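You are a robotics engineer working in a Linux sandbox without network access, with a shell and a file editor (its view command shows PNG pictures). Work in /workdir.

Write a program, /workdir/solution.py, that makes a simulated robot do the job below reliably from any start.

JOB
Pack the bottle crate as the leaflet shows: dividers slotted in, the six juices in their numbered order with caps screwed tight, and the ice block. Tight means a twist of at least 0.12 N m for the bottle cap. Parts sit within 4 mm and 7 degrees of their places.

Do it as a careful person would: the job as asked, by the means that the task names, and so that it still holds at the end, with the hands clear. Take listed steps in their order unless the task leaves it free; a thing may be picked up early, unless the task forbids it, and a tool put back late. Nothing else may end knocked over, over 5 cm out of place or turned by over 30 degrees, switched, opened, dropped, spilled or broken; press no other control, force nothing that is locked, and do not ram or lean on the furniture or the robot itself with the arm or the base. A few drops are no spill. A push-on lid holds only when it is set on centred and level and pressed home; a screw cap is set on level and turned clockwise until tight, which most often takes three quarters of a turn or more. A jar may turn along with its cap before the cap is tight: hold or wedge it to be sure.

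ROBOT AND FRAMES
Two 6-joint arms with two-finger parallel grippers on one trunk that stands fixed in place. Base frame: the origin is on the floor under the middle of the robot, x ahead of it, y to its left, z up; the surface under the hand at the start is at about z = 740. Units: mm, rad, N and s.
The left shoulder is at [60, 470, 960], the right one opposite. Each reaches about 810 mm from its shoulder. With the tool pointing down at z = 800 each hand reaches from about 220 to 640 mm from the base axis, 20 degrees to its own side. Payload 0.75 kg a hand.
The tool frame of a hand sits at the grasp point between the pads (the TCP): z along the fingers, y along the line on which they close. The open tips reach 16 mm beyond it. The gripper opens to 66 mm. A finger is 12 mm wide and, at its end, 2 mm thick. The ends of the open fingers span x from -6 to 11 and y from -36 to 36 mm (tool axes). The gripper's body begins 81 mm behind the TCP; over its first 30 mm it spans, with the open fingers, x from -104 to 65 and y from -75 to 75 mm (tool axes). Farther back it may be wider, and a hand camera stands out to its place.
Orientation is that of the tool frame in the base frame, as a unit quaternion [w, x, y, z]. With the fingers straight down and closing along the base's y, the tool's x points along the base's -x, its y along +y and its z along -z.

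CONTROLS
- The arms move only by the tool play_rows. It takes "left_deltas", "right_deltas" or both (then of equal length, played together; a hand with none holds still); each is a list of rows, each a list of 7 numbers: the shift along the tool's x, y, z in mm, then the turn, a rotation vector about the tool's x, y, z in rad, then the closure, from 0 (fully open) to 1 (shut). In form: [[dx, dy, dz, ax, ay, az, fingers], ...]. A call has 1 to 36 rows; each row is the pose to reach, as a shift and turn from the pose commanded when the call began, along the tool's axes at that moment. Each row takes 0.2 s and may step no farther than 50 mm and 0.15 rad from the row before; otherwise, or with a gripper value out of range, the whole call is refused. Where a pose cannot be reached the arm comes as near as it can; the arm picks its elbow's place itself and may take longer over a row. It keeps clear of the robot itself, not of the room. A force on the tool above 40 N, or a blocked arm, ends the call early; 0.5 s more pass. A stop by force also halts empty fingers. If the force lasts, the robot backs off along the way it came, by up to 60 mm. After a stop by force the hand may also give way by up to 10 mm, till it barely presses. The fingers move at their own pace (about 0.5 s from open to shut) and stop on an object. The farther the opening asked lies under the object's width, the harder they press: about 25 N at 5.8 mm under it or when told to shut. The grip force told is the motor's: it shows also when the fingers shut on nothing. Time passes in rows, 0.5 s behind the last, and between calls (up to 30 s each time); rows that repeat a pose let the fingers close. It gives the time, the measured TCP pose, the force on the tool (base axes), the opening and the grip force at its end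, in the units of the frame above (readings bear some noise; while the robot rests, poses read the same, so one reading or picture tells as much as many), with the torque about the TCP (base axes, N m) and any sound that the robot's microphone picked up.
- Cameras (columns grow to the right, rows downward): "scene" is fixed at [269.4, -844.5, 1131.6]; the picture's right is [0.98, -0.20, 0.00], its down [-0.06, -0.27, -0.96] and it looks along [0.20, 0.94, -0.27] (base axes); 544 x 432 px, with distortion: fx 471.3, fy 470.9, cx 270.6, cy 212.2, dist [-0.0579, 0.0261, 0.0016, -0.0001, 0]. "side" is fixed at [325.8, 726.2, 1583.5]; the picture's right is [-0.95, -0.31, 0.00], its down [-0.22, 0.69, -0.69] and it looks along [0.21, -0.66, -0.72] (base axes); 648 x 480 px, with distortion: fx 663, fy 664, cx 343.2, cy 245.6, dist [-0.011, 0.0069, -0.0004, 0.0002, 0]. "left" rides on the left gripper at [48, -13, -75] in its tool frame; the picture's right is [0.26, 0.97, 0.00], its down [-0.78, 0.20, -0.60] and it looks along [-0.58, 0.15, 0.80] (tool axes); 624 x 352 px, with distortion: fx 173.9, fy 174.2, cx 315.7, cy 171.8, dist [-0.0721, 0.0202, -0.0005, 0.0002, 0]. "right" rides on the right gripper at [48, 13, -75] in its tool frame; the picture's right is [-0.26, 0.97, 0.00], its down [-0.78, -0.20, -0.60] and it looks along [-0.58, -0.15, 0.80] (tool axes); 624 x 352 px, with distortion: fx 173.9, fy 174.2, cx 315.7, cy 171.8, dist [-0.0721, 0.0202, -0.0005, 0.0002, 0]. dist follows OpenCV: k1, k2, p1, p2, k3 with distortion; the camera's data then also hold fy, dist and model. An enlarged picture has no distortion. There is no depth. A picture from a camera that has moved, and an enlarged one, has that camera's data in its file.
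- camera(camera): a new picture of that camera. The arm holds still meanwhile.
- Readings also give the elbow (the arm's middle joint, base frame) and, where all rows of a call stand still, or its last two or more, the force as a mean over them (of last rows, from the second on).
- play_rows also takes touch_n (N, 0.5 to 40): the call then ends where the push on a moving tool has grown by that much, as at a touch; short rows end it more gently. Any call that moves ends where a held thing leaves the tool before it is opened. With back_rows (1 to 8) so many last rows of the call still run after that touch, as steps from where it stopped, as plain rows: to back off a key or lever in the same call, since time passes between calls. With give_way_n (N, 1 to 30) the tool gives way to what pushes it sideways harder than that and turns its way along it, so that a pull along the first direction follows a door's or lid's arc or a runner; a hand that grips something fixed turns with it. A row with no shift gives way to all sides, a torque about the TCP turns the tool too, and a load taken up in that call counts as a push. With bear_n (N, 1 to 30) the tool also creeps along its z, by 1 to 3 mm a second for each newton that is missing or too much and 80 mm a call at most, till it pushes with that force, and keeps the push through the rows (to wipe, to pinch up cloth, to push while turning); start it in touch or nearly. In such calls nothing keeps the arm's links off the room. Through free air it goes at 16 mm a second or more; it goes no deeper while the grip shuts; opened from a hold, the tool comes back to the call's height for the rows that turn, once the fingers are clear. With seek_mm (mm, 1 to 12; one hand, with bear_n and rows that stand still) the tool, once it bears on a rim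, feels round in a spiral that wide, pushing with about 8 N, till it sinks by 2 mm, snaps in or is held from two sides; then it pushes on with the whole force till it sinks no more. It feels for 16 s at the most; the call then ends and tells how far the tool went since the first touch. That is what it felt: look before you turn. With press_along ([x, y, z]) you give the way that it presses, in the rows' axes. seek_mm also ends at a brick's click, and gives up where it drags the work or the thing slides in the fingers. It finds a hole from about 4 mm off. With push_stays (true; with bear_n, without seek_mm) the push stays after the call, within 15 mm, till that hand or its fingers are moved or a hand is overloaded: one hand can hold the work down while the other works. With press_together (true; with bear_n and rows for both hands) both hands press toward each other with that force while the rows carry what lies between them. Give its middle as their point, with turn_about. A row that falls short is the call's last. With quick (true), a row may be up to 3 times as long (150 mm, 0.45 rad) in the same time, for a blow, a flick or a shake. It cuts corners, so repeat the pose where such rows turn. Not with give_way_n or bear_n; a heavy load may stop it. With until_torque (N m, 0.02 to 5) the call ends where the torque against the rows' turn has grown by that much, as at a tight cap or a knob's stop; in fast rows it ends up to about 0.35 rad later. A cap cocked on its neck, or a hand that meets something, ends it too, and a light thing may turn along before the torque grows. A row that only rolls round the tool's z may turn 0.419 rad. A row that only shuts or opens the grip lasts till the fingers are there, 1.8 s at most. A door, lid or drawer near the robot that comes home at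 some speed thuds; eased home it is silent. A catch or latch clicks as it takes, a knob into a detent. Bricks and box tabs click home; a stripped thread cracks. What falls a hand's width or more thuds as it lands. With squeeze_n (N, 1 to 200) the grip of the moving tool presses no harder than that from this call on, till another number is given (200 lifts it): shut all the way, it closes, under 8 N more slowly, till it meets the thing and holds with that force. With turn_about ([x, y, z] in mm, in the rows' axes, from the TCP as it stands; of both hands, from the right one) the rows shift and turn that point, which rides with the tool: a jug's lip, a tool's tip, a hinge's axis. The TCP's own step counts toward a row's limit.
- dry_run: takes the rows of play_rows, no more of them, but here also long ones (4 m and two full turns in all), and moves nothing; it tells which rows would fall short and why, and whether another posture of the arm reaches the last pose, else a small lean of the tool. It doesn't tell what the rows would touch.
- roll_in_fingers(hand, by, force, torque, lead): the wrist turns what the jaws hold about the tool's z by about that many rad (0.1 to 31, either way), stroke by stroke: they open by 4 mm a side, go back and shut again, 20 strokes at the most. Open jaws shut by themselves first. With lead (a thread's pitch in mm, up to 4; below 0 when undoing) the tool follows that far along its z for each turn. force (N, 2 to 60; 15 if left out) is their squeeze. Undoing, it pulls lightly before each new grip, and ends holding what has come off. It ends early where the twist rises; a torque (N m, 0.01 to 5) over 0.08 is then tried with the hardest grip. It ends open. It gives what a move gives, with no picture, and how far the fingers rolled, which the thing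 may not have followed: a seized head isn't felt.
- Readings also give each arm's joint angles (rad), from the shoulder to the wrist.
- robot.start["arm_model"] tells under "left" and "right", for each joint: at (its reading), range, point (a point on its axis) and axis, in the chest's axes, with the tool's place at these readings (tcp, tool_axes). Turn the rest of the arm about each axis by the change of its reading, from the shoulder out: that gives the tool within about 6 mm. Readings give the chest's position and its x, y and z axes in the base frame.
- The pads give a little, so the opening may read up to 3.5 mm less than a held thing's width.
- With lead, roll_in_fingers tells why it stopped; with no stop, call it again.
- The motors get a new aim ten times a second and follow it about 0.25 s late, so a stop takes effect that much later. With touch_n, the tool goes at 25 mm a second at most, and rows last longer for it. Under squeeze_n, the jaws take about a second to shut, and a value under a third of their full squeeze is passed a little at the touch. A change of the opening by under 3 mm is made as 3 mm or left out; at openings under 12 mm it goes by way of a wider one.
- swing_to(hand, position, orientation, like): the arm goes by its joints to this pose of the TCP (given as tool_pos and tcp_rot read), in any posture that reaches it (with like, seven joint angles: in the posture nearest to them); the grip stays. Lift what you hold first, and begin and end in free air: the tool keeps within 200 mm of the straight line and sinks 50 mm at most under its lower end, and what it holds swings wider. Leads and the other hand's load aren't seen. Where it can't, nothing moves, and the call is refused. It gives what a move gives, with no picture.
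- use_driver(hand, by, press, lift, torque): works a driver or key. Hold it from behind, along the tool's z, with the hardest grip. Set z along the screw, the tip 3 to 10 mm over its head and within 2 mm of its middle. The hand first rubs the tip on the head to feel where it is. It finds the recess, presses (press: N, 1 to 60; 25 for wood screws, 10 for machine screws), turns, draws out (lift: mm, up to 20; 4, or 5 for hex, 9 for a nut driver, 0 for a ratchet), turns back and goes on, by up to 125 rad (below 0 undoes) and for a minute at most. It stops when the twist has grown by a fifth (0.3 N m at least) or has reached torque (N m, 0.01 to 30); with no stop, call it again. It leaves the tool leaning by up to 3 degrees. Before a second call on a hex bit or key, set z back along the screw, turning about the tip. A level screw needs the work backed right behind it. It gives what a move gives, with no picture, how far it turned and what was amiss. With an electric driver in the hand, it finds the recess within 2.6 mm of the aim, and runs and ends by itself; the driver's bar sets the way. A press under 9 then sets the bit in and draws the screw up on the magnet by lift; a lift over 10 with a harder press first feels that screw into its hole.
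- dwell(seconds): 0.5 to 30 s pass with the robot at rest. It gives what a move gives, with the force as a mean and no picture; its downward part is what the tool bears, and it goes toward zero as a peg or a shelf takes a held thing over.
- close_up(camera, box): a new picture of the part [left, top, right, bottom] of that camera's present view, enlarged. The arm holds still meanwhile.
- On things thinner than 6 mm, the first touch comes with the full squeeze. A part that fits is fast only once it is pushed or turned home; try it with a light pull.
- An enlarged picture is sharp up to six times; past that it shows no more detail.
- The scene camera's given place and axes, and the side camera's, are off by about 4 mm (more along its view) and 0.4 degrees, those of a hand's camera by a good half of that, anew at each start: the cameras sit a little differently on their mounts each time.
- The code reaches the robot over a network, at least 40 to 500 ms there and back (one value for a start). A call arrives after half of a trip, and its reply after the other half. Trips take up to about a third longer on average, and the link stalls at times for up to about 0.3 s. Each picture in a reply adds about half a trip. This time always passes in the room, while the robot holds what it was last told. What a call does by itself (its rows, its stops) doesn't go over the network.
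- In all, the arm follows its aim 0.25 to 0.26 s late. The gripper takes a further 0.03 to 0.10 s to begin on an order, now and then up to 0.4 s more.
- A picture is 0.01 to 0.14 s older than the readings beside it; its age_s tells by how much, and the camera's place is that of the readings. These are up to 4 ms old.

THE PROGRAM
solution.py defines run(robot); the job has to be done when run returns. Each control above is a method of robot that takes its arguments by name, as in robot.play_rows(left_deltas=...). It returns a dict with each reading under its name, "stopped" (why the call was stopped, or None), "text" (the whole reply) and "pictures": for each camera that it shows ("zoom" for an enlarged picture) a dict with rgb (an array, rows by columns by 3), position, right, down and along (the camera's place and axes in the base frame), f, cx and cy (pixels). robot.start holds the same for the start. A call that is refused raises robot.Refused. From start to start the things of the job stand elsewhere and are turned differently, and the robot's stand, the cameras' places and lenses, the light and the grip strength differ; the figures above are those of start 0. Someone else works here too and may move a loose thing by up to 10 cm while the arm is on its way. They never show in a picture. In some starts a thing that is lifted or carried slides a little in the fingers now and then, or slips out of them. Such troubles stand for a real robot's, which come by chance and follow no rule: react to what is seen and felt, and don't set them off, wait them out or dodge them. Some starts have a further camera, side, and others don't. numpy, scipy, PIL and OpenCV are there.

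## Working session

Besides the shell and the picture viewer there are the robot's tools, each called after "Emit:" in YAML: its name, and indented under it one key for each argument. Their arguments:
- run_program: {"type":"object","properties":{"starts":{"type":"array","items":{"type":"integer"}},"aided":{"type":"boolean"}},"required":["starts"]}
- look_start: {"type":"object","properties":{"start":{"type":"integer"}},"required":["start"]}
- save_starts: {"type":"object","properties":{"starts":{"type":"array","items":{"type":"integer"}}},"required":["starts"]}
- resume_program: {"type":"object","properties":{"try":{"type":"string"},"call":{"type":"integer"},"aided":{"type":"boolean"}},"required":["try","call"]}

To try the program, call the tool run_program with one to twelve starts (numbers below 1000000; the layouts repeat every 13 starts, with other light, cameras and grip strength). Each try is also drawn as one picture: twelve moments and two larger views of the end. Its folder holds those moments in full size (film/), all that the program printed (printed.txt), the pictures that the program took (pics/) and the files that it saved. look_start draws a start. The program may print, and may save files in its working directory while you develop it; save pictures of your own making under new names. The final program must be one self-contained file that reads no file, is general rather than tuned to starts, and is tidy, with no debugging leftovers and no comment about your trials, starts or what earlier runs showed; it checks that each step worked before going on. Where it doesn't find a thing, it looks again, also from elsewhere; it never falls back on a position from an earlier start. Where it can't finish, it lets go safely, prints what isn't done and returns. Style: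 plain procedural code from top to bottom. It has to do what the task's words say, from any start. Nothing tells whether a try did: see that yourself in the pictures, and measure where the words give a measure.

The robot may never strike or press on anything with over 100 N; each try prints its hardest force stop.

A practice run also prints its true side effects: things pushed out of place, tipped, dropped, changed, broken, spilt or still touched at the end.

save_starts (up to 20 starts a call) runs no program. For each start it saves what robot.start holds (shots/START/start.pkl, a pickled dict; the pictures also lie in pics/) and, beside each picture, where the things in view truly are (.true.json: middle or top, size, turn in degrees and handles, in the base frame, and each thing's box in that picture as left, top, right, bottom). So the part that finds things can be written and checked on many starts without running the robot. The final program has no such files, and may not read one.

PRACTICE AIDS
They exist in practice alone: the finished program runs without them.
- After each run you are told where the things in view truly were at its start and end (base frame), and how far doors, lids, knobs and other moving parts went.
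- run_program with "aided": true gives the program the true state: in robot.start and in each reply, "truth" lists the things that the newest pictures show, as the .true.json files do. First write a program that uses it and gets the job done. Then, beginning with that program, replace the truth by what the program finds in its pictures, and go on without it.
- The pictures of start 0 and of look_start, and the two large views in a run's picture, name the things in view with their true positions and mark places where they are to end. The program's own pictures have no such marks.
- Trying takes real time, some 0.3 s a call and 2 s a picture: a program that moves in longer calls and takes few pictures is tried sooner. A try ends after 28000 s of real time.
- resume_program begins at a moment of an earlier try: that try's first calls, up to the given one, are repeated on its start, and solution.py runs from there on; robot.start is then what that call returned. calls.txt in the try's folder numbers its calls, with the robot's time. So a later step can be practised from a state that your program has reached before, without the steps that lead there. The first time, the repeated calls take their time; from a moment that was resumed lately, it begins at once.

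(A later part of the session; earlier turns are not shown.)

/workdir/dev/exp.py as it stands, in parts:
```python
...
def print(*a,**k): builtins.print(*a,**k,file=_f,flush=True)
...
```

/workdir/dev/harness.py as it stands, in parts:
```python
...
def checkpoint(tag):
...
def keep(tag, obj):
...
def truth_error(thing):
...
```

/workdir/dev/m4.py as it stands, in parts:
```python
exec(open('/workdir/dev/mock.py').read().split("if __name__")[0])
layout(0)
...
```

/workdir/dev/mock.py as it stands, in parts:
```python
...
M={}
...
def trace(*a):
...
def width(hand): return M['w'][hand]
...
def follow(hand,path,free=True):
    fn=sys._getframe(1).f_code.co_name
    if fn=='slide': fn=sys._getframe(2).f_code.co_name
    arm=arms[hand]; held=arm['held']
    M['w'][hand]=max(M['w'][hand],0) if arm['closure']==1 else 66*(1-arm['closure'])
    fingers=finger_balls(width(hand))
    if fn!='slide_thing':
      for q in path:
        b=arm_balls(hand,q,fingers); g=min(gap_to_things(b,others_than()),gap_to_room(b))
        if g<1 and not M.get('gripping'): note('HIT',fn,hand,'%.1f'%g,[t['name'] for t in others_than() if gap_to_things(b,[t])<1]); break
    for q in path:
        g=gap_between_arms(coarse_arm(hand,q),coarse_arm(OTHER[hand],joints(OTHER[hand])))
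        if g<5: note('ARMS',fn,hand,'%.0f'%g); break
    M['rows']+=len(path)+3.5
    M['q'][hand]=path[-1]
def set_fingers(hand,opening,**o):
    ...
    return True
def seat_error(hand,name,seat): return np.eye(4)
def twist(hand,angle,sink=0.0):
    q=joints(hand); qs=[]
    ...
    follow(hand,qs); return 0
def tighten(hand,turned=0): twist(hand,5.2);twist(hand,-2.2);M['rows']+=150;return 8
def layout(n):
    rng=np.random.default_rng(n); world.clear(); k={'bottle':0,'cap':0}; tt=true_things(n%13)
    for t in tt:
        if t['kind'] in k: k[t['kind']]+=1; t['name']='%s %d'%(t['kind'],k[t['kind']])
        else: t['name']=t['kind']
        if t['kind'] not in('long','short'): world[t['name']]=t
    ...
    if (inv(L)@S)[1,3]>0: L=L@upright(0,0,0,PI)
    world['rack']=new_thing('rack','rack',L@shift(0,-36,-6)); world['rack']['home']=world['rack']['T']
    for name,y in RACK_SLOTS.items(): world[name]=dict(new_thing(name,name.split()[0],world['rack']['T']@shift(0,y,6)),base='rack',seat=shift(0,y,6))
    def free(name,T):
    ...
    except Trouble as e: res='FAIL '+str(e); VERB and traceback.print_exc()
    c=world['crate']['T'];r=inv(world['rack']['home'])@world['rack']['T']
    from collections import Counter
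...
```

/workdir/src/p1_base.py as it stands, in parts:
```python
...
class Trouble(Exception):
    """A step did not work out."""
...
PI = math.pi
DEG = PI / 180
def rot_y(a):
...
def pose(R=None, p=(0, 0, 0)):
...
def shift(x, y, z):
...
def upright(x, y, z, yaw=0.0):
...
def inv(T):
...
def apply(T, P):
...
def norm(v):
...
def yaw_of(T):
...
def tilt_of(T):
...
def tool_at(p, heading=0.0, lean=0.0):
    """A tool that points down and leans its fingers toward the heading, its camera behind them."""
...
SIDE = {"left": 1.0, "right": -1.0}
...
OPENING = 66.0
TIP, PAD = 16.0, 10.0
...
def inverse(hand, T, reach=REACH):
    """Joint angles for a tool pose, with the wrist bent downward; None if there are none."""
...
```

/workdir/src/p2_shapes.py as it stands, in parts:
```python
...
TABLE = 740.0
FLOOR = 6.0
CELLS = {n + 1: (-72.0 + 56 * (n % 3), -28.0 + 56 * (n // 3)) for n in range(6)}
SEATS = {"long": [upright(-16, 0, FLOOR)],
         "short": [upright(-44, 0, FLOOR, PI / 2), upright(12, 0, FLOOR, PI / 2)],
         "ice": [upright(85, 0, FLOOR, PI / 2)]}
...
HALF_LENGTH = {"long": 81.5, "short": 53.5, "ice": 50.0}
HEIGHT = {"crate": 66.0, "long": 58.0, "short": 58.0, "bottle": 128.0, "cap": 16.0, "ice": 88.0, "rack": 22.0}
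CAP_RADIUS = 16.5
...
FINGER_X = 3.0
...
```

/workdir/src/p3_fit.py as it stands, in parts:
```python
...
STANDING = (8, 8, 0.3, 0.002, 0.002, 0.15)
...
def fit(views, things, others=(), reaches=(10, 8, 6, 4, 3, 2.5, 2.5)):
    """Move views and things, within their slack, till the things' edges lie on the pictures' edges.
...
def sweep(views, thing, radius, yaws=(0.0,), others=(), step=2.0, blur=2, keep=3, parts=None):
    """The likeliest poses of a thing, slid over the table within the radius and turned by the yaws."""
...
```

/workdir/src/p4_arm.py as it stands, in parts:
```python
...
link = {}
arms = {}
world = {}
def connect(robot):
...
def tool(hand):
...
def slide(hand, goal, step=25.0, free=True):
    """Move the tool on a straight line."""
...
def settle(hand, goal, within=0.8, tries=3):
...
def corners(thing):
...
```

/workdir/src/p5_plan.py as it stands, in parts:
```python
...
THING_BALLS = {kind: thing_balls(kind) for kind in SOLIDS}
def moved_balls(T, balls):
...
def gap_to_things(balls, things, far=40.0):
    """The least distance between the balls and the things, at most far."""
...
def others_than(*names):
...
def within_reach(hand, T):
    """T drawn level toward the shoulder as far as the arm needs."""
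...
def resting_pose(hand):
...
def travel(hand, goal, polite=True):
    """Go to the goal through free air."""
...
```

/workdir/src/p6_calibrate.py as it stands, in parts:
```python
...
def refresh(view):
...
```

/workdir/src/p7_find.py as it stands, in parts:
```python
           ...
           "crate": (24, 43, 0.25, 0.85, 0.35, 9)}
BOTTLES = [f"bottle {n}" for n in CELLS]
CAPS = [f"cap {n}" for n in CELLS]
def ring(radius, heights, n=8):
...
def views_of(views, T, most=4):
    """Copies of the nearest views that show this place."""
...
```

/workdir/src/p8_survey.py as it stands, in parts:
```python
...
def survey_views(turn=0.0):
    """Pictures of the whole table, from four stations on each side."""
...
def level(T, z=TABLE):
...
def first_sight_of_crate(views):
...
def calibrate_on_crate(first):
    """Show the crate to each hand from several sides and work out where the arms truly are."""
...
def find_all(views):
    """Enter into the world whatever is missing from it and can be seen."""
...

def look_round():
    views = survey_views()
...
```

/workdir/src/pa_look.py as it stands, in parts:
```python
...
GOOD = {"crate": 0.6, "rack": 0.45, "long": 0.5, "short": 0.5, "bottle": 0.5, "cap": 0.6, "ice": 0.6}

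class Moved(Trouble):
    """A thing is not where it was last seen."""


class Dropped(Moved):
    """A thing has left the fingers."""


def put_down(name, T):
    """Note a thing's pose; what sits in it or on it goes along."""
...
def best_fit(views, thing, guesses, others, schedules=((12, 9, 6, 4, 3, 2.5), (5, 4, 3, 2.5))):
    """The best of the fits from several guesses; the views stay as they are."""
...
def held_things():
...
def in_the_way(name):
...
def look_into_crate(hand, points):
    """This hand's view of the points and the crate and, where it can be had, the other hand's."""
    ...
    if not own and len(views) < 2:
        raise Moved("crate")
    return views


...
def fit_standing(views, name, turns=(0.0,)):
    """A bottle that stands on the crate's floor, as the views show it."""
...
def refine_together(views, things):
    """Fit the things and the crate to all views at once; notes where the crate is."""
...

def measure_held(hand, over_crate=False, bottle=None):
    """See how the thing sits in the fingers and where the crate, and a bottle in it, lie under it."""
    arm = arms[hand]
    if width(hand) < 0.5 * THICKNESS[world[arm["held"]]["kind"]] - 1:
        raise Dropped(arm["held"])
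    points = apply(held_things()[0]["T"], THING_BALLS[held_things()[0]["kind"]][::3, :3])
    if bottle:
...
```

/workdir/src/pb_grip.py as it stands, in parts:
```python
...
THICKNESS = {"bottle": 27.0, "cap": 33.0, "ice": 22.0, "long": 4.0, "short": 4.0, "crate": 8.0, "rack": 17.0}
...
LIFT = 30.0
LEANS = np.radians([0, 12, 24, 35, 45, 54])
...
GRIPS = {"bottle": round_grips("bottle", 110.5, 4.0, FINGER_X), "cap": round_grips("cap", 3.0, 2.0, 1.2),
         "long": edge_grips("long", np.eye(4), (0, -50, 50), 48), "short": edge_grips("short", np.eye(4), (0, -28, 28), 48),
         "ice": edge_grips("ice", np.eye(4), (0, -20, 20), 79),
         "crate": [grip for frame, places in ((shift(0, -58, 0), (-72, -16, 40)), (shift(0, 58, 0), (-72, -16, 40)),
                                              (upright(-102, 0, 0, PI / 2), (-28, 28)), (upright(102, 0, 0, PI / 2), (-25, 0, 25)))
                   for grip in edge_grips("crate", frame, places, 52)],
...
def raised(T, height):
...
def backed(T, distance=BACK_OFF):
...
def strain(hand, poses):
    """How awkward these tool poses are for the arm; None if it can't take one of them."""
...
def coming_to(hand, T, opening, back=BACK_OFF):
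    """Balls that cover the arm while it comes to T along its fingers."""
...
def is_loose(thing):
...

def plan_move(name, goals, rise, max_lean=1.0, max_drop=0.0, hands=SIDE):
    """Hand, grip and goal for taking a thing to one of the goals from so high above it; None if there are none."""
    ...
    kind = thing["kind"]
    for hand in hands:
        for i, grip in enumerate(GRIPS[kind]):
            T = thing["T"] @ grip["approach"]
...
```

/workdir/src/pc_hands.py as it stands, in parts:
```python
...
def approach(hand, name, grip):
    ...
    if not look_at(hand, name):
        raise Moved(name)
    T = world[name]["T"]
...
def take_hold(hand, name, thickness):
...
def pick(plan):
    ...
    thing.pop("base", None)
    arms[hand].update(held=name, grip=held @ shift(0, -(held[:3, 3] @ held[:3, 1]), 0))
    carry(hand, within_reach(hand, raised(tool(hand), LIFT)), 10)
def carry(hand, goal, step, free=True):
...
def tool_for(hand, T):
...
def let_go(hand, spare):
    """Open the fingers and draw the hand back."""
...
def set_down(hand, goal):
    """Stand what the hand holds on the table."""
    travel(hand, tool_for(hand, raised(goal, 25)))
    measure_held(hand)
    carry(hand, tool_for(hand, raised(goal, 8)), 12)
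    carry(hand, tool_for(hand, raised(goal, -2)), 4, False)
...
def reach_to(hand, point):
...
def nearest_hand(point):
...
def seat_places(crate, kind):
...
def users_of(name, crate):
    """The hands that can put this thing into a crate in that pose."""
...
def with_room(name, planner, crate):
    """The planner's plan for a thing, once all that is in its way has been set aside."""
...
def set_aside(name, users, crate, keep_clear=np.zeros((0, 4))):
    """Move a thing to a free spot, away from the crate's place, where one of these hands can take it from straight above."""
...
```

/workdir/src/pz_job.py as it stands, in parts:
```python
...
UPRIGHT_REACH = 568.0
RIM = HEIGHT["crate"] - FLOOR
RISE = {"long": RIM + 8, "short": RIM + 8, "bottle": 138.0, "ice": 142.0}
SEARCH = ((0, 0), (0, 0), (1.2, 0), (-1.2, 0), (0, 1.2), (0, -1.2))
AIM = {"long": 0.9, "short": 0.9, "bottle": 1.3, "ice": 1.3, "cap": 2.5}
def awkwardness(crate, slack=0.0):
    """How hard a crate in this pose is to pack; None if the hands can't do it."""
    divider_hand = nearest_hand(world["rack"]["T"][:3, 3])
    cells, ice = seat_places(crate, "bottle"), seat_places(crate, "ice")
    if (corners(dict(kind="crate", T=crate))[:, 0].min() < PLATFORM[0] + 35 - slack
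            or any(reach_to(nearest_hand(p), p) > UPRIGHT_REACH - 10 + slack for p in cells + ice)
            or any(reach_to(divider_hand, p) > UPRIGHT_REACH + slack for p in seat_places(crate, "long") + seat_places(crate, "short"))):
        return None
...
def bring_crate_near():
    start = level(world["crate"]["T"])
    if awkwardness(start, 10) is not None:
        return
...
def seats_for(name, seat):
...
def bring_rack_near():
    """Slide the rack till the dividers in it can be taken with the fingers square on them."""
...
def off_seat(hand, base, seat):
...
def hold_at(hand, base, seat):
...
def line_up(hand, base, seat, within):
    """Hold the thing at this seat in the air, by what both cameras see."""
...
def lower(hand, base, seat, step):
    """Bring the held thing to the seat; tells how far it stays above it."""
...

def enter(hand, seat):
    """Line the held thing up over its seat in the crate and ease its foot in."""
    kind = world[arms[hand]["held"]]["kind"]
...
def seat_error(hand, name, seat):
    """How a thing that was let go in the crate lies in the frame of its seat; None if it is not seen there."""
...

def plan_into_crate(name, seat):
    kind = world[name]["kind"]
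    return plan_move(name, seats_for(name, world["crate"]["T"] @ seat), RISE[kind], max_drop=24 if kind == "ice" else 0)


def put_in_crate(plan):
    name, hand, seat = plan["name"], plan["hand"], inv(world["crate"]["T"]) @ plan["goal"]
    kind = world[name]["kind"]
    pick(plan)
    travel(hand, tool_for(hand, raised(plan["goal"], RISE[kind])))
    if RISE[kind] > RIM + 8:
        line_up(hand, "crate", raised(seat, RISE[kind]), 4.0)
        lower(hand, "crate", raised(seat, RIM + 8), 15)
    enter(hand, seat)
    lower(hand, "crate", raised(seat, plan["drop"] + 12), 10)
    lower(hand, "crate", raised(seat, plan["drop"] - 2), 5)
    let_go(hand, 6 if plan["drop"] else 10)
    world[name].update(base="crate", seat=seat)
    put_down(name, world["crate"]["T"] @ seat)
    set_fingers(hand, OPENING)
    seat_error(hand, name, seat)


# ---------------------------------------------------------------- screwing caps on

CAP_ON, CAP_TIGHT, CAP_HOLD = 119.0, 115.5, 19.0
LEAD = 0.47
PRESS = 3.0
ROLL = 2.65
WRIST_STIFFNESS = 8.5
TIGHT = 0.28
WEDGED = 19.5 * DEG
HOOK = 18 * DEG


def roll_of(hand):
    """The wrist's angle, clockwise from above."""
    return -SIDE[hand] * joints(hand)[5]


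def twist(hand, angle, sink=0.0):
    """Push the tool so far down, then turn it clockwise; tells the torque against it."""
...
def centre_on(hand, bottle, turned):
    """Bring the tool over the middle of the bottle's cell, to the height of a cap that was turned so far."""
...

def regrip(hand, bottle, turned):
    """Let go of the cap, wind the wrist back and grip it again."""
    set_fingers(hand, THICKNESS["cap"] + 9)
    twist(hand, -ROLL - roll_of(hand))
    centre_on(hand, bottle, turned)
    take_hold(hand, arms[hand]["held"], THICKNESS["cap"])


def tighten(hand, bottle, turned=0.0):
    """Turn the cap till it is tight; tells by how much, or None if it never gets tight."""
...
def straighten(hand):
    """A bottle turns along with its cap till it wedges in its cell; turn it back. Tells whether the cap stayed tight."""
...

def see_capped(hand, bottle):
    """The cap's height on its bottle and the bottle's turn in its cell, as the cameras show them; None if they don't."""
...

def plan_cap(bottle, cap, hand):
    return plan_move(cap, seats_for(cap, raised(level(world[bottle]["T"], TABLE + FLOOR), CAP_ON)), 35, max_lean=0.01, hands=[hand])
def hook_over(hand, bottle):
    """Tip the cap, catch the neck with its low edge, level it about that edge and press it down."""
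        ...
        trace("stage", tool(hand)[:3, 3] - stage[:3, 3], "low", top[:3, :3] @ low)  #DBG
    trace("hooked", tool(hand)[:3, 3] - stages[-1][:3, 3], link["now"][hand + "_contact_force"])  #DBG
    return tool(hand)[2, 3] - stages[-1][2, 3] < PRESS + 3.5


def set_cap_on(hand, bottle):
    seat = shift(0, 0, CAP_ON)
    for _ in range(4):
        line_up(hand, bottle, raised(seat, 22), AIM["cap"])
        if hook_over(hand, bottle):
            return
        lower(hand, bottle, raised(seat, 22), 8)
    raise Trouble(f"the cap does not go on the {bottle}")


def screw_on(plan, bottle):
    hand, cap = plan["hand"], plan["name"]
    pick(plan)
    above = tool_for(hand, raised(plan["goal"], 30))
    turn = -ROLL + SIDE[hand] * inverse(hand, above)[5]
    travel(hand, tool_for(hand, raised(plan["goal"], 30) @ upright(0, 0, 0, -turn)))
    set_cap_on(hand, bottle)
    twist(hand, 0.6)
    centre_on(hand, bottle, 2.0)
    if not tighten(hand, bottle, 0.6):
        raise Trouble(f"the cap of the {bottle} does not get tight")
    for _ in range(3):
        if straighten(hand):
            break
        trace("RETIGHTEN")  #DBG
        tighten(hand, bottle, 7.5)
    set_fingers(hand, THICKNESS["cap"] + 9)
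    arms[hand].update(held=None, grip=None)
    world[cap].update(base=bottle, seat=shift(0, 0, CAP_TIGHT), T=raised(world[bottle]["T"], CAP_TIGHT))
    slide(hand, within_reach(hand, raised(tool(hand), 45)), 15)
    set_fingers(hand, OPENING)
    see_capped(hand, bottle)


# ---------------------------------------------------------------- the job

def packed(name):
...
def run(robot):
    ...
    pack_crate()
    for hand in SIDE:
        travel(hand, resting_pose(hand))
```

View /workdir/m.png

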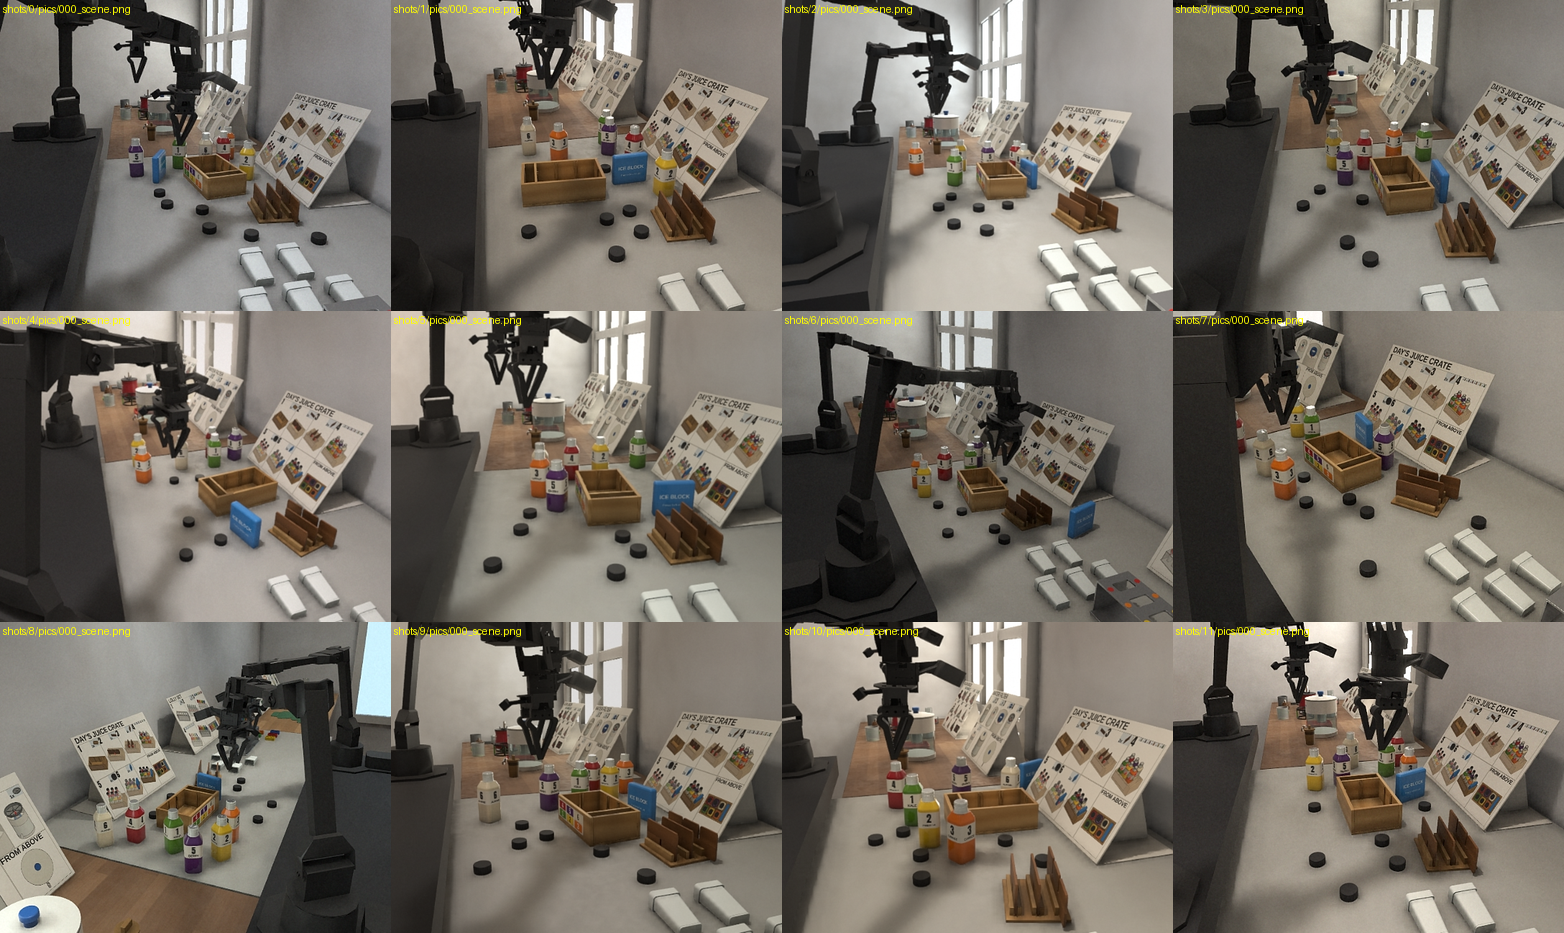

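```bash
cd /workdir && python3 - <<'E'
import re
s=open('src/pz_job.py').read()

# ---- putting in
old=s[s.index("def plan_into_crate"):s.index("# ---------------------------------------------------------------- screwing caps on")]
new='''def plan_into_crate(name, seat):
    kind = world[name]["kind"]
    plan = plan_move(name, seats_for(name, world["crate"]["T"] @ seat), RISE[kind], max_drop=24 if kind == "ice" else 0)
    return plan and dict(plan, seat=inv(world["crate"]["T"]) @ plan["goal"])


def note_packed(name, seat):
    world[name].update(base="crate", seat=seat)
    put_down(name, world["crate"]["T"] @ seat)


def press_home(hand, name, seat, error):
    """Push a divider or the ice block down with the shut fingers, near its higher end."""
    kind = world[name]["kind"]
    top = world["crate"]["T"] @ seat @ shift(-math.copysign(0.25 * HALF_LENGTH[kind], error[0, 2]), 0, HEIGHT[kind])
    things, rise = others_than(name), error[2, 3] + 15
    for lean, heading in itertools.product(LEANS[:3], np.radians([90, 270, 0, 180])):
        goal = top @ tool_at((0, 0, 0), heading, lean) @ shift(-FINGER_X, 0, -TIP)
        if strain(hand, (goal, raised(goal, rise + 45))) is not None and gap_to_things(coming_to(hand, goal, 0), things) > 1.5:
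            set_fingers(hand, 0)
            travel(hand, raised(goal, rise + 45))
            slide(hand, raised(goal, rise), 15)
            settle(hand, raised(goal, rise))
            slide(hand, raised(goal, -6), 4, False)
            slide(hand, raised(goal, rise + 45), 15)
            set_fingers(hand, OPENING)
            return


def put_in_crate(plan):
    name, hand, seat = plan["name"], plan["hand"], plan["seat"]
    kind = world[name]["kind"]
    travel(hand, hold_at(hand, "crate", raised(seat, RISE[kind])))
    if RISE[kind] > RIM + 8:
        line_up(hand, "crate", raised(seat, RISE[kind]), 4.0)
        lower(hand, "crate", raised(seat, RIM + 8), 15)
    enter(hand, seat)
    lower(hand, "crate", raised(seat, plan["drop"] + 12), 10)
    lower(hand, "crate", raised(seat, plan["drop"] - 2), 5)
    note_packed(let_go(hand, 6 if plan["drop"] else 10), seat)
    set_fingers(hand, OPENING)
    for _ in range(2):
        error = seat_error(hand, name, seat)
        if error is None or kind == "bottle" or error[2, 3] + HALF_LENGTH[kind] * abs(error[0, 2]) < 3.5:
            break
        trace("PRESS HOME", name)  #DBG
        press_home(hand, name, seat, error)


'''
s=s.replace(old,new)

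old=s[s.index("def regrip("):s.index("def tighten(")]
new='''def regrip(hand, bottle, turned):
    """Let go of the cap, wind the wrist back and grip it again."""
    set_fingers(hand, THICKNESS["cap"] + 9)
    twist(hand, -ROLL - roll_of(hand))
    centre_on(hand, bottle, turned)
    take_hold(hand, cap_of(bottle), THICKNESS["cap"])


'''
s=s.replace(old,new)

old=s[s.index("def see_capped("):s.index("def plan_cap(")]
new='''def cap_height(hand, bottle):
    """How high the cap sits on its bottle, as the cameras show it; None if they don't."""
    cap = dict(world[cap_of(bottle)], slack=(2, 2, 3, 0.01, 0.01, 0.01))
    views = look_into_crate(hand, apply(world[bottle]["T"], np.vstack([ring(24, (70, 90)), ring(CAP_RADIUS, (115, 135))])))
    standing = fit_standing(views, bottle, np.radians([0, -10, 10]))
    cap = best_fit(views, cap, [raised(standing["T"], CAP_TIGHT + z) for z in (0, 3)], in_the_way(cap["name"]), ((6, 5, 4, 3, 2.5),))
    refine_together(views, [standing, cap])
    height = (inv(standing["T"]) @ cap["T"])[2, 3]
    trace("capped", bottle, len(views), height, cap["score"], standing["score"], truth_error(cap), truth_error(standing), truth_error(world["crate"]))  #DBG
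    return height if cap["score"] > 0.8 * GOOD["cap"] and standing["score"] > 0.8 * GOOD["bottle"] else None


'''
s=s.replace(old,new)

old=s[s.index("    trace(\"hooked\""):]
new='''    trace("hooked", tool(hand)[:3, 3] - stages[-1][:3, 3], link["now"][hand + "_contact_force"])  #DBG
    if not measure_held(hand, True, bottle):
        return tool(hand)[2, 3] - stages[-1][2, 3] < PRESS + 2
    D = off_seat(hand, bottle, shift(0, 0, CAP_ON))
    trace("sits", D[:3, 3], tilt_of(D) / DEG)  #DBG
    return D[2, 3] < 4 and tilt_of(D) < 9 * DEG and norm(D[:2, 3]) < 6


def wound_back(hand, T):
    """The tool's pose T, rolled so that the wrist has all its clockwise turn ahead."""
    return T @ upright(0, 0, 0, -ROLL + SIDE[hand] * inverse(hand, T, np.inf)[5])


def set_cap_on(plan, bottle):
    hand, cap, seat = plan["hand"], plan["name"], shift(0, 0, CAP_ON)
    pick(plan)
    travel(hand, wound_back(hand, tool_for(hand, raised(plan["goal"], 30))))
    line_up(hand, bottle, raised(seat, 22), AIM["cap"])
    if not hook_over(hand, bottle):
        raise Trouble(f"the cap did not go on the {bottle}")
    arms[hand].update(held=None, grip=None)
    world[cap].update(base=bottle, seat=seat, T=world[bottle]["T"] @ seat, turned=0.6)
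    twist(hand, 0.6)
    centre_on(hand, bottle, 2.0)


def grip_cap(hand, bottle):
    """Take hold again of a cap that sits on its bottle."""
    cap = world[cap_of(bottle)]
    above = wound_back(hand, tool_at(apply(cap["T"], (0, 0, CAP_HOLD + 40))))
    set_fingers(hand, OPENING)
    travel(hand, above)
    look_into_crate(hand, corners(cap))
    set_fingers(hand, THICKNESS["cap"] + 12)
    slide(hand, tool_at(apply(cap["T"], (0, 0, CAP_HOLD)), yaw_of(above @ pose(rot_y(PI)))), 10)
    centre_on(hand, bottle, cap["turned"])
    take_hold(hand, cap["name"], THICKNESS["cap"])


def screw_tight(hand, bottle):
    """Screw down the cap that the hand grips, leave the bottle square in its cell and see that the cap is down."""
    cap = world[cap_of(bottle)]
    for _ in range(3):
        if not tighten(hand, bottle, cap["turned"]):
            raise Trouble(f"the cap of the {bottle} does not get tight")
        cap["turned"] = 7.5
        if straighten(hand):
            break
        trace("RETIGHTEN")  #DBG
    set_fingers(hand, THICKNESS["cap"] + 9)
    cap.update(seat=shift(0, 0, CAP_TIGHT), T=raised(world[bottle]["T"], CAP_TIGHT))
    slide(hand, within_reach(hand, raised(tool(hand), 45)), 15)
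    set_fingers(hand, OPENING)
    height = cap_height(hand, bottle)
    cap["looks"] = cap.get("looks", 0) + 1
    if height is not None and height > CAP_TIGHT + 1.5 and cap["looks"] < 3:
        cap["turned"] = max(CAP_ON - height, 0) / LEAD
    else:
        cap["tight"] = True


# ---------------------------------------------------------------- the job

def packed(name):
    return world.get(name, {}).get("base") == "crate"


def cap_of(bottle):
    return next((name for name, thing in world.items() if thing.get("base") == bottle), None)


def capped(bottle):
    return world.get(cap_of(bottle), {}).get("tight", False)


def take_for_crate(name, seat):
    """Pick a thing up for its seat; if no hand can do both in one go, bring the thing nearer first."""
    for last_try in (False, False, True):
        plan = with_room(name, lambda: plan_into_crate(name, seat), world["crate"]["T"])
        if plan or last_try:
            break
        if world[name].get("base") == "rack":
            bring_rack_near()
        else:
            set_aside(name, users_of(name, world["crate"]["T"]), world["crate"]["T"])
    if plan is None:
        raise Trouble(f"no hand can put the {name} in")
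    pick(plan)
    return plan


def pack(name, seat):
    if not packed(name):
        put_in_crate(next((arm["plan"] for arm in arms.values() if arm["held"] == name), None) or take_for_crate(name, seat))
        checkpoint(name)  #DBG


def upright_hands(name):
    """The hands that reach a thing with their fingers straight down."""
    place, reach = world[name]["T"][:3, 3], UPRIGHT_REACH + 12 * (name in CAPS)
    return [hand for hand in SIDE if reach_to(hand, place) < reach] or [nearest_hand(place)]


def cap_next_bottle():
    """Cap the bottle and take the cap that leave the most choice for the rest."""

    def effort(choice):
        bottle, cap, hand = choice
        far = reach_to(hand, world[cap]["T"][:3, 3])
        return (5 * (far > UPRIGHT_REACH + 12) + 5 * (hand not in upright_hands(cap))
                + len(upright_hands(bottle)) + 0.5 * len(upright_hands(cap)) + far / 1000)

    choices = sorted(((bottle, cap, hand) for bottle in BOTTLES if not cap_of(bottle) for hand in upright_hands(bottle)
                      for cap in CAPS if not world[cap].get("base")), key=effort)
    plans = ((plan_cap(*choice), choice) for choice in choices if effort(choice) < 5)
    bottle, cap, hand = next((choice for plan, choice in plans if plan and not plan["obstacles"]), choices[0])
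    for last_try in (False, False, True):
        plan = with_room(cap, lambda: plan_cap(bottle, cap, hand), world["crate"]["T"])
        if plan or last_try:
            break
        set_aside(cap, [hand], world["crate"]["T"])
    if plan is None:
        raise Trouble(f"no hand can cap the {bottle}")
    set_cap_on(plan, bottle)
    screw_tight(hand, bottle)
    checkpoint(cap)  #DBG


def pack_crate():
    """All the steps that are not done yet, in the leaflet's order."""
    bring_crate_near()
    for name, seat in zip(DIVIDERS, SEATS["long"] + SEATS["short"]):
        pack(name, seat)
    for name, (x, y) in zip(BOTTLES, CELLS.values()):
        pack(name, shift(x, y, FLOOR))
    while not all(map(capped, BOTTLES)):
        loose = next((bottle for bottle in BOTTLES if cap_of(bottle) and not capped(bottle)), None)
        if loose:
            hand = nearest_hand(world[loose]["T"][:3, 3])
            grip_cap(hand, loose)
            screw_tight(hand, loose)
        else:
            cap_next_bottle()
    pack("ice", SEATS["ice"][0])


# ---------------------------------------------------------------- setbacks and the end

SETBACKS = 12


def back_off(hand):
    """Take a hand clear of the things: upward with what it holds, else with opened fingers."""
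    arm = arms[hand]
    if arm["held"] and not still_holds(hand):
        world[arm["held"]]["lost"] = arm["plan"]
        arm.update(held=None, grip=None)
    if arm["held"]:
        foot = corners(held_things()[0])[:, 2].min()
        over_crate = gap_to_things(moved_balls(held_things()[0]["T"], THING_BALLS[held_things()[0]["kind"]]) * (1, 1, 0, 0) + (0, 0, TABLE, 0),
                                   [world["crate"]]) < 10
        clear = TABLE + (FLOOR + RISE[held_things()[0]["kind"]] if over_crate else LIFT)
        if foot < clear:
            slide(hand, within_reach(hand, raised(tool(hand), clear - foot)), 10)
        return
    if tool(hand)[2, 3] < TABLE + 180:
        set_fingers(hand, width(hand) + 10)
        slide(hand, within_reach(hand, backed(tool(hand))), 15)
    set_fingers(hand, OPENING)


def put_back(hand):
    plan = arms[hand]["plan"]
    arms[hand]["grip"] = plan["grip"]["T"] if plan["name"] in CAPS else arms[hand]["grip"]
    set_down(hand, plan["origin"])
    set_fingers(hand, OPENING)


def recover():
    """Free the hands, but for a divider that can't be stood on the table, and find all things anew."""
    for hand in SIDE:
        back_off(hand)
    for hand, arm in arms.items():
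        if arm["held"] and arm["held"] not in DIVIDERS:
            put_back(hand)
    for name in list(world):
        plan = world[name].pop("lost", None)
        if plan and "seat" in plan and plan.get("entered"):
            note_packed(name, plan["seat"])
    look_again()
    checkpoint("recovered")  #DBG


def finish():
    for hand in SIDE:
        try:
            back_off(hand)
            if arms[hand]["held"]:
                put_back(hand)
            travel(hand, resting_pose(hand))
        except Trouble as trouble:
            print(f"The {hand} hand stays where it is: {trouble}.")
    undone = ([f"the {name} is not in the crate" for name in DIVIDERS + BOTTLES + ["ice"] if not packed(name)]
              + [f"the {name} has no tight cap" for name in BOTTLES if not capped(name)])
    print("Not done: " + "; ".join(undone) + "." if undone else "The crate is packed.")


def run(robot):
    connect(robot)
    for setback in range(SETBACKS):
        try:
            if "crate" not in world:
                look_round()
                checkpoint("survey")  #DBG
            else:
                recover()
            pack_crate()
            break
        except Trouble as trouble:
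            print(f"Setback: {trouble}.")
            trace("SETBACK", repr(trouble), [f.name for f in _tb.extract_tb(trouble.__traceback__)][2:])  #DBG
            checkpoint("setback")  #DBG
    finish()
'''
s=s.replace(old,new)
s=s.replace('''    enter(hand, seat)
    lower(hand, "crate", raised(seat, plan["drop"] + 12), 10)''','''    arms[hand]["plan"]["entered"] = False
    enter(hand, seat)
    arms[hand]["plan"]["entered"] = True
    lower(hand, "crate", raised(seat, plan["drop"] + 12), 10)''')
s=s.replace('"bottle": 138.0, "ice": 142.0}','"bottle": 138.0, "ice": 142.0, "cap": 142.0}')
s=s.replace('''    divider_hand = nearest_hand(world["rack"]["T"][:3, 3])
    cells, ice = seat_places(crate, "bottle"), seat_places(crate, "ice")
''','''    divider_hand = nearest_hand(world["rack"]["T"][:3, 3])
    cells, ice = seat_places(crate, "bottle"), seat_places(crate, "ice")
    slots = [] if all(map(packed, DIVIDERS)) else seat_places(crate, "long") + seat_places(crate, "short")
''').replace('''for p in seat_places(crate, "long") + seat_places(crate, "short"))):''','''for p in slots)):''')
s=s.replace("if awkwardness(start, 10) is not None:","if awkwardness(start, 15 if packed(\"long\") else 10) is not None:")
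open('src/pz_job.py','w').write(s)

s=open('src/pc_hands.py').read()
s=s.replace('''    arms[hand].update(held=name, grip=held @ shift(0, -(held[:3, 3] @ held[:3, 1]), 0))''','''    arms[hand].update(held=name, grip=held @ shift(0, -(held[:3, 3] @ held[:3, 1]), 0), plan=dict(plan, origin=thing["T"]))''')
s=s.replace('''    measure_held(hand)
    carry(hand, tool_for(hand, raised(goal, 8)), 12)''','''    if arms[hand]["held"] not in CAPS:
        measure_held(hand)
    carry(hand, tool_for(hand, raised(goal, 8)), 12)''')
s=s.replace('''    for hand in SIDE:
        for grip in GRIPS[kind]:
            ends =''','''    for hand in empty_hands():
        for grip in GRIPS[kind]:
            ends =''')
open('src/pc_hands.py','w').write(s)

s=open('src/pb_grip.py').read()
s=s.replace('''    for hand in hands:
        for i, grip''','''    for hand in empty_hands(hands):
        for i, grip''')
s=s.replace('''def plan_move(''','''def empty_hands(hands=SIDE):
    return [hand for hand in hands if not arms[hand]["held"]]


def plan_move(''')
open('src/pb_grip.py','w').write(s)

s=open('src/pa_look.py').read()
s=s.replace('''    if width(hand) < 0.5 * THICKNESS[world[arm["held"]]["kind"]] - 1:
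        raise Dropped(arm["held"])
''','''    if not still_holds(hand):
        raise Trouble(f"the {arm['held']} slipped out of the fingers")
''')
s=s.replace('''def measure_held(''','''def still_holds(hand):
    return width(hand) > 0.5 * THICKNESS[world[arms[hand]["held"]]["kind"]] - 1


def measure_held(''')
s=s.replace('''class Moved(Trouble):
    """A thing is not where it was last seen."""


class Dropped(Moved):
    """A thing has left the fingers."""
''','''def gone(name):
    return Trouble(f"the {name} is not where it was last seen")
''')
s=s.replace('raise Moved("crate")','raise gone("crate")')
s+='''def find_near(views, name):
    """The crate or the rack with all that it holds, at or round its last place."""
    start, near = level(world[name]["T"]), views_of(views, world[name]["T"])
    parts = [(thing["kind"], inv(start) @ thing["T"]) for thing in world.values() if name in (thing["name"], thing.get("base"))]
    fits = []
    for T in [start] + sweep(near, dict(world[name], T=start), 120, np.radians(np.arange(-45, 46, 5)), step=4.0, parts=parts):
        put_down(name, T)
        fits.append(dict(world[name], slack=STANDING))
        fit([dict(view) for view in near], fits[-1:], in_the_way(name), (8, 6, 5, 4, 3, 2.5, 2.5))
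    best = max(fits, key=lambda found: found["score"] * min(found["count"], 200) ** 0.2 * (1.1 if found is fits[0] else 1))
    trace("find near", name, best["T"], [(round(f["score"], 2), f["count"]) for f in fits], truth_error(best))  #DBG
    put_down(name, level(best["T"]) if best["score"] > GOOD[name] else start)
    return best["score"] > GOOD[name]


def look_again():
    """Forget where the loose things stood, and find them and their holders anew."""
    views = survey_views()
    for name in [thing["name"] for thing in others_than() if is_loose(thing)]:
        del world[name]
    if not find_near(views, "crate"):
        raise gone("crate")
    if "rack" in world:
        find_near(views, "rack")
    find_rest(views)


'''
open('src/pa_look.py','w').write(s)
s=open('src/pc_hands.py').read().replace('raise Moved(name)','raise gone(name)'); open('src/pc_hands.py','w').write(s)

s=open('src/p8_survey.py').read()
old=s[s.index("def look_round():"):]
new='''def find_rest(views):
    """Find what is missing from the world; if these views don't show it, look from elsewhere."""
    for turn in (0.5, -0.5, None):
        missing = find_all(views)
        if not missing or turn is None:
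            break
        views = survey_views(turn)
    keep("survey", (views, world))  #DBG
    trace("found", [(n, t["T"][:2, 3].round().tolist(), round(t.get("merit", 0), 2)) for n, t in world.items() if not t.get("base")])  #DBG
    if missing:
        raise Trouble("not found: " + ", ".join(missing))


def look_round():
    views = survey_views()
    first = first_sight_of_crate(views) or first_sight_of_crate(survey_views(0.5))
    if not first:
        raise Trouble("the crate was not found")
    calibrate_on_crate(first)
    for view in views:
        refresh(view)
    find_rest(views)


'''
s=s.replace(old,new); open('src/p8_survey.py','w').write(s)
s=open('src/p7_find.py').read()
s=s.replace('BOTTLES = [f"bottle','DIVIDERS = ["long", "short b", "short a"]\nBOTTLES = [f"bottle'); open('src/p7_find.py','w').write(s)

s=open('dev/mock.py').read()
s=s.replace("def tighten(hand,turned=0):","def centre_on(*a): pass\ndef cap_height(*a): return 115.5\ndef tighten(hand,bottle,turned=0):").replace("def seat_error(hand,name,seat): return np.eye(4)","def seat_error(hand,name,seat): return np.eye(4)\nlink['now']={}")
s=s.replace("world['rack']['home']=world['rack']['T']","M['home']=world['rack']['T']").replace("r=inv(world['rack']['home'])","r=inv(M['home'])")
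open('dev/mock.py','w').write(s)
E
timeout 550 python3 dev/mock.py 8 9 v 2>&1 | tail -60 | cut -c1-220
```

```text
    plan cap 3 right lean 0.00 cost 0.41 drop 0.00 <250 -160 740 y133> []
    plan cap 5 right lean 24.00 cost 0.87 drop 0.00 <430 -180 740 y59> []
    slide crate crate left <340 -20 740 y-69> lean 0.00 0.00
    slide rack short a right <518 -43 740 y-109> lean 24.70 24.00
    plan long right lean 12.00 cost 0.84 drop 0.00 <334 -5 746 y-69> []
    plan short b right lean 12.00 cost 0.66 drop 0.00 <324 21 746 y-159> []
unwatched short b
    plan short a right lean 12.00 cost 0.65 drop 0.00 <344 -31 746 y-159> []
    plan bottle 1 left lean 0.00 cost 0.05 drop 0.00 <288 37 746 y-159> []
    plan bottle 2 left lean 12.00 cost 0.36 drop 0.00 <308 -15 746 y21> []
    plan bottle 3 left lean 24.00 cost 0.83 drop 0.00 <328 -67 746 y-69> []
    plan bottle 4 left lean 0.00 cost 0.07 drop 0.00 <340 57 746 y111> []
unwatched bottle 4
    plan bottle 5 left lean 12.00 cost 0.34 drop 0.00 <360 5 746 y111> []
    plan bottle 6 left lean 24.00 cost 0.91 drop 0.00 <380 -47 746 y111> []
    plan cap 3 right lean 0.00 cost 0.27 drop 0.00 <328 -67 865 y51> []
    plan cap 3 right lean 0.00 cost 0.27 drop 0.00 <328 -67 865 y51> []
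HIT carry right 0.9 ['bottle 3']
HIT carry right 0.3 ['bottle 3']
HIT carry right 0.0 ['bottle 3']
HIT carry right 0.7 ['bottle 3']
HIT twist right 0.1 ['cap 3']
HIT twist right 0.0 ['cap 3']
HIT twist right 0.0 ['cap 3']
HIT twist right 0.0 ['cap 3']
HIT twist right 0.0 ['cap 3']
    plan cap 1 left lean 0.00 cost 0.04 drop 0.00 <340 57 865 y111> []
    plan cap 1 left lean 0.00 cost 0.04 drop 0.00 <340 57 865 y111> []
HIT carry left 0.9 ['bottle 4']
HIT carry left 0.3 ['bottle 4']
HIT carry left 0.0 ['bottle 4']
HIT carry left 0.7 ['bottle 4']
HIT twist left 0.1 ['cap 1']
HIT twist left 0.0 ['cap 1']
HIT twist left 0.0 ['cap 1']
HIT twist left 0.0 ['cap 1']
HIT twist left 0.0 ['cap 1']
    plan cap 5 right lean 0.00 cost 0.06 drop 0.00 <380 -47 865 y81> []
    plan cap 5 right lean 0.00 cost 0.06 drop 0.00 <380 -47 865 y81> []
HIT carry right 0.9 ['bottle 6']
HIT carry right 0.3 ['bottle 6']
HIT carry right 0.0 ['bottle 6']
HIT carry right 0.7 ['bottle 6']
HIT twist right 0.1 ['cap 5']
HIT twist right 0.0 ['cap 5']
HIT twist right 0.0 ['cap 5']
HIT twist right 0.0 ['cap 5']
HIT twist right 0.0 ['cap 5']
    plan cap 4 right lean 0.00 cost 0.06 drop 0.00 <288 37 865 y-39> []
    plan cap 4 right lean 0.00 cost 0.06 drop 0.00 <288 37 865 y-39> []
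HIT carry right 0.9 ['bottle 1']
HIT carry right 0.3 ['bottle 1']
HIT carry right 0.0 ['bottle 1']
HIT carry right 0.7 ['bottle 1']
HIT twist right 0.1 ['cap 4']
HIT twist right 0.0 ['cap 4']
HIT twist right 0.0 ['cap 4']
HIT twist right 0.0 ['cap 4']
HIT twist right 0.0 ['cap 4']
9 FAIL there is no spot for the cap 2 cpu 67 sim 575 crate (340,-20,-69) rack 111/-24 17 c3R0 c5R24 crateL0 saR25 longR12 sbR12 saR12 b1L0 b2L12 b3L24 b4L0 b5L12 b6L24 c3R0 c1L0 c5R0 c4R0 {'unwatched short b': 1, 'unwatc
```

```bash
cd /workdir && python3 - <<'E'
s=open('dev/mock.py').read()
s=s.replace("if g<1 and not M.get('gripping'):","if g<1 and fn not in('twist',) and 'hook_over' not in [f.name for f in traceback.extract_stack()]:")
open('dev/mock.py','w').write(s)
E
timeout 550 python3 dev/mock.py 8 v 2>&1 | grep -v "^  *\^\|^  *~" | tail -60 | cut -c1-200; python3 - <<'E'
import sys; sys.argv=['x']
__name__='m'
exec(open('/workdir/dev/mock.py').read())
layout(8)
for n,t in world.items(): print(n,t['T'][:2,3].round(),round(yaw_of(t['T'])/DEG),[round(reach_to(h,t['T'][:3,3])) for h in SIDE])
E
```

```text
Traceback (most recent call last):
  File "/workdir/dev/mock.py", line 79, in <module>
    pack_crate()
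  File "/workdir/src/pz_job.py", line 444, in pack_crate
    cap_next_bottle()
  File "/workdir/src/pz_job.py", line 422, in cap_next_bottle
    set_aside(cap, [hand], world["crate"]["T"])
  File "/workdir/src/pc_hands.py", line 141, in set_aside
    raise Trouble(f"there is no spot for the {name}")
Trouble: there is no spot for the cap 5
    plan bottle 3 left lean 0.00 cost 0.02 drop 0.00 <270 260 740 y-97> []
    plan cap 6 right lean 0.00 cost 0.13 drop 0.00 <390 -200 740 y0> []
    slide crate crate left <320 -20 740 y-95> lean 12.00 12.00
    plan long right lean 0.00 cost 0.22 drop 0.00 <321 -4 746 y-95> []
    plan short b right lean 0.00 cost 0.52 drop 0.00 <324 24 746 y-5> []
unwatched short b
    plan short a right lean 0.00 cost 0.50 drop 0.00 <319 -32 746 y-5> []
    plan bottle 1 left lean 0.00 cost 0.10 drop 0.00 <298 54 746 y175> []
    plan bottle 2 left lean 0.00 cost 0.13 drop 0.00 <294 -2 746 y85> []
    plan bottle 3 left lean 12.00 cost 0.42 drop 0.00 <289 -57 746 y-95> []
    plan bottle 4 left lean 12.00 cost 0.44 drop 0.00 <354 49 746 y85> []
    plan bottle 5 left lean 12.00 cost 0.31 drop 0.00 <349 -7 746 y-5> []
    plan bottle 6 left lean 24.00 cost 0.88 drop 0.00 <344 -62 746 y85> []
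    plan cap 1 right lean 0.00 cost 0.06 drop 0.00 <289 -57 865 y115> []
    plan cap 1 right lean 0.00 cost 0.06 drop 0.00 <289 -57 865 y115> []
    plan cap 3 right lean 0.00 cost 0.07 drop 0.00 <344 -62 865 y115> []
    plan cap 3 right lean 0.00 cost 0.07 drop 0.00 <344 -62 865 y115> []
    plan cap 2 right lean 0.00 cost 0.07 drop 0.00 <294 -2 865 y-35> []
    plan cap 2 right lean 0.00 cost 0.07 drop 0.00 <294 -2 865 y-35> []
    plan cap 6 right lean 0.00 cost 0.07 drop 0.00 <349 -7 865 y25> []
    plan cap 6 right lean 0.00 cost 0.07 drop 0.00 <349 -7 865 y25> []
unwatched cap 6
unwatched cap 6
    plan cap 4 left lean 45.00 cost 2.22 drop 0.00 <450 140 740 y-14> []
    plan cap 4 left lean 0.00 cost 0.06 drop 0.00 <298 54 865 y-35> []
8 FAIL there is no spot for the cap 5 cpu 49 sim 647 crate (320,-20,-95) rack 0/0 18 b3L0 c6R0 crateL12 longR0 sbR0 saR0 b1L0 b2L0 b3L12 b4L12 b5L12 b6L24 c1R0 c3R0 c2R0 c6R0 c4L45 c4L0 {'unwatched sh
crate [517.  -5.] -95 [659, 652]
ice [ 510. -173.] -16 [785, 539]
bottle 1 [478. 196.] -129 [500, 786]
bottle 2 [341. 181.] 55 [403, 709]
bottle 3 [347.  81.] -97 [483, 621]
bottle 4 [607. 187.] 88 [616, 855]
bottle 5 [391. 261.] 24 [391, 802]
bottle 6 [682. 242.] 141 [662, 945]
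cap 1 [ 278. -189.] 95 [694, 356]
cap 2 [ 432. -279.] -59 [836, 418]
cap 3 [ 439. -357.] 84 [910, 395]
cap 4 [626.  39.] 76 [711, 761]
cap 5 [ 636. -114.] 70 [820, 677]
rack [ 568. -322.] -73 [940, 529]
short a [ 533. -332.] -73 [931, 493]
short b [ 568. -322.] -73 [940, 529]
long [ 602. -311.] -73 [951, 565]
cap 6 [387.  15.] 0 [560, 586]
```

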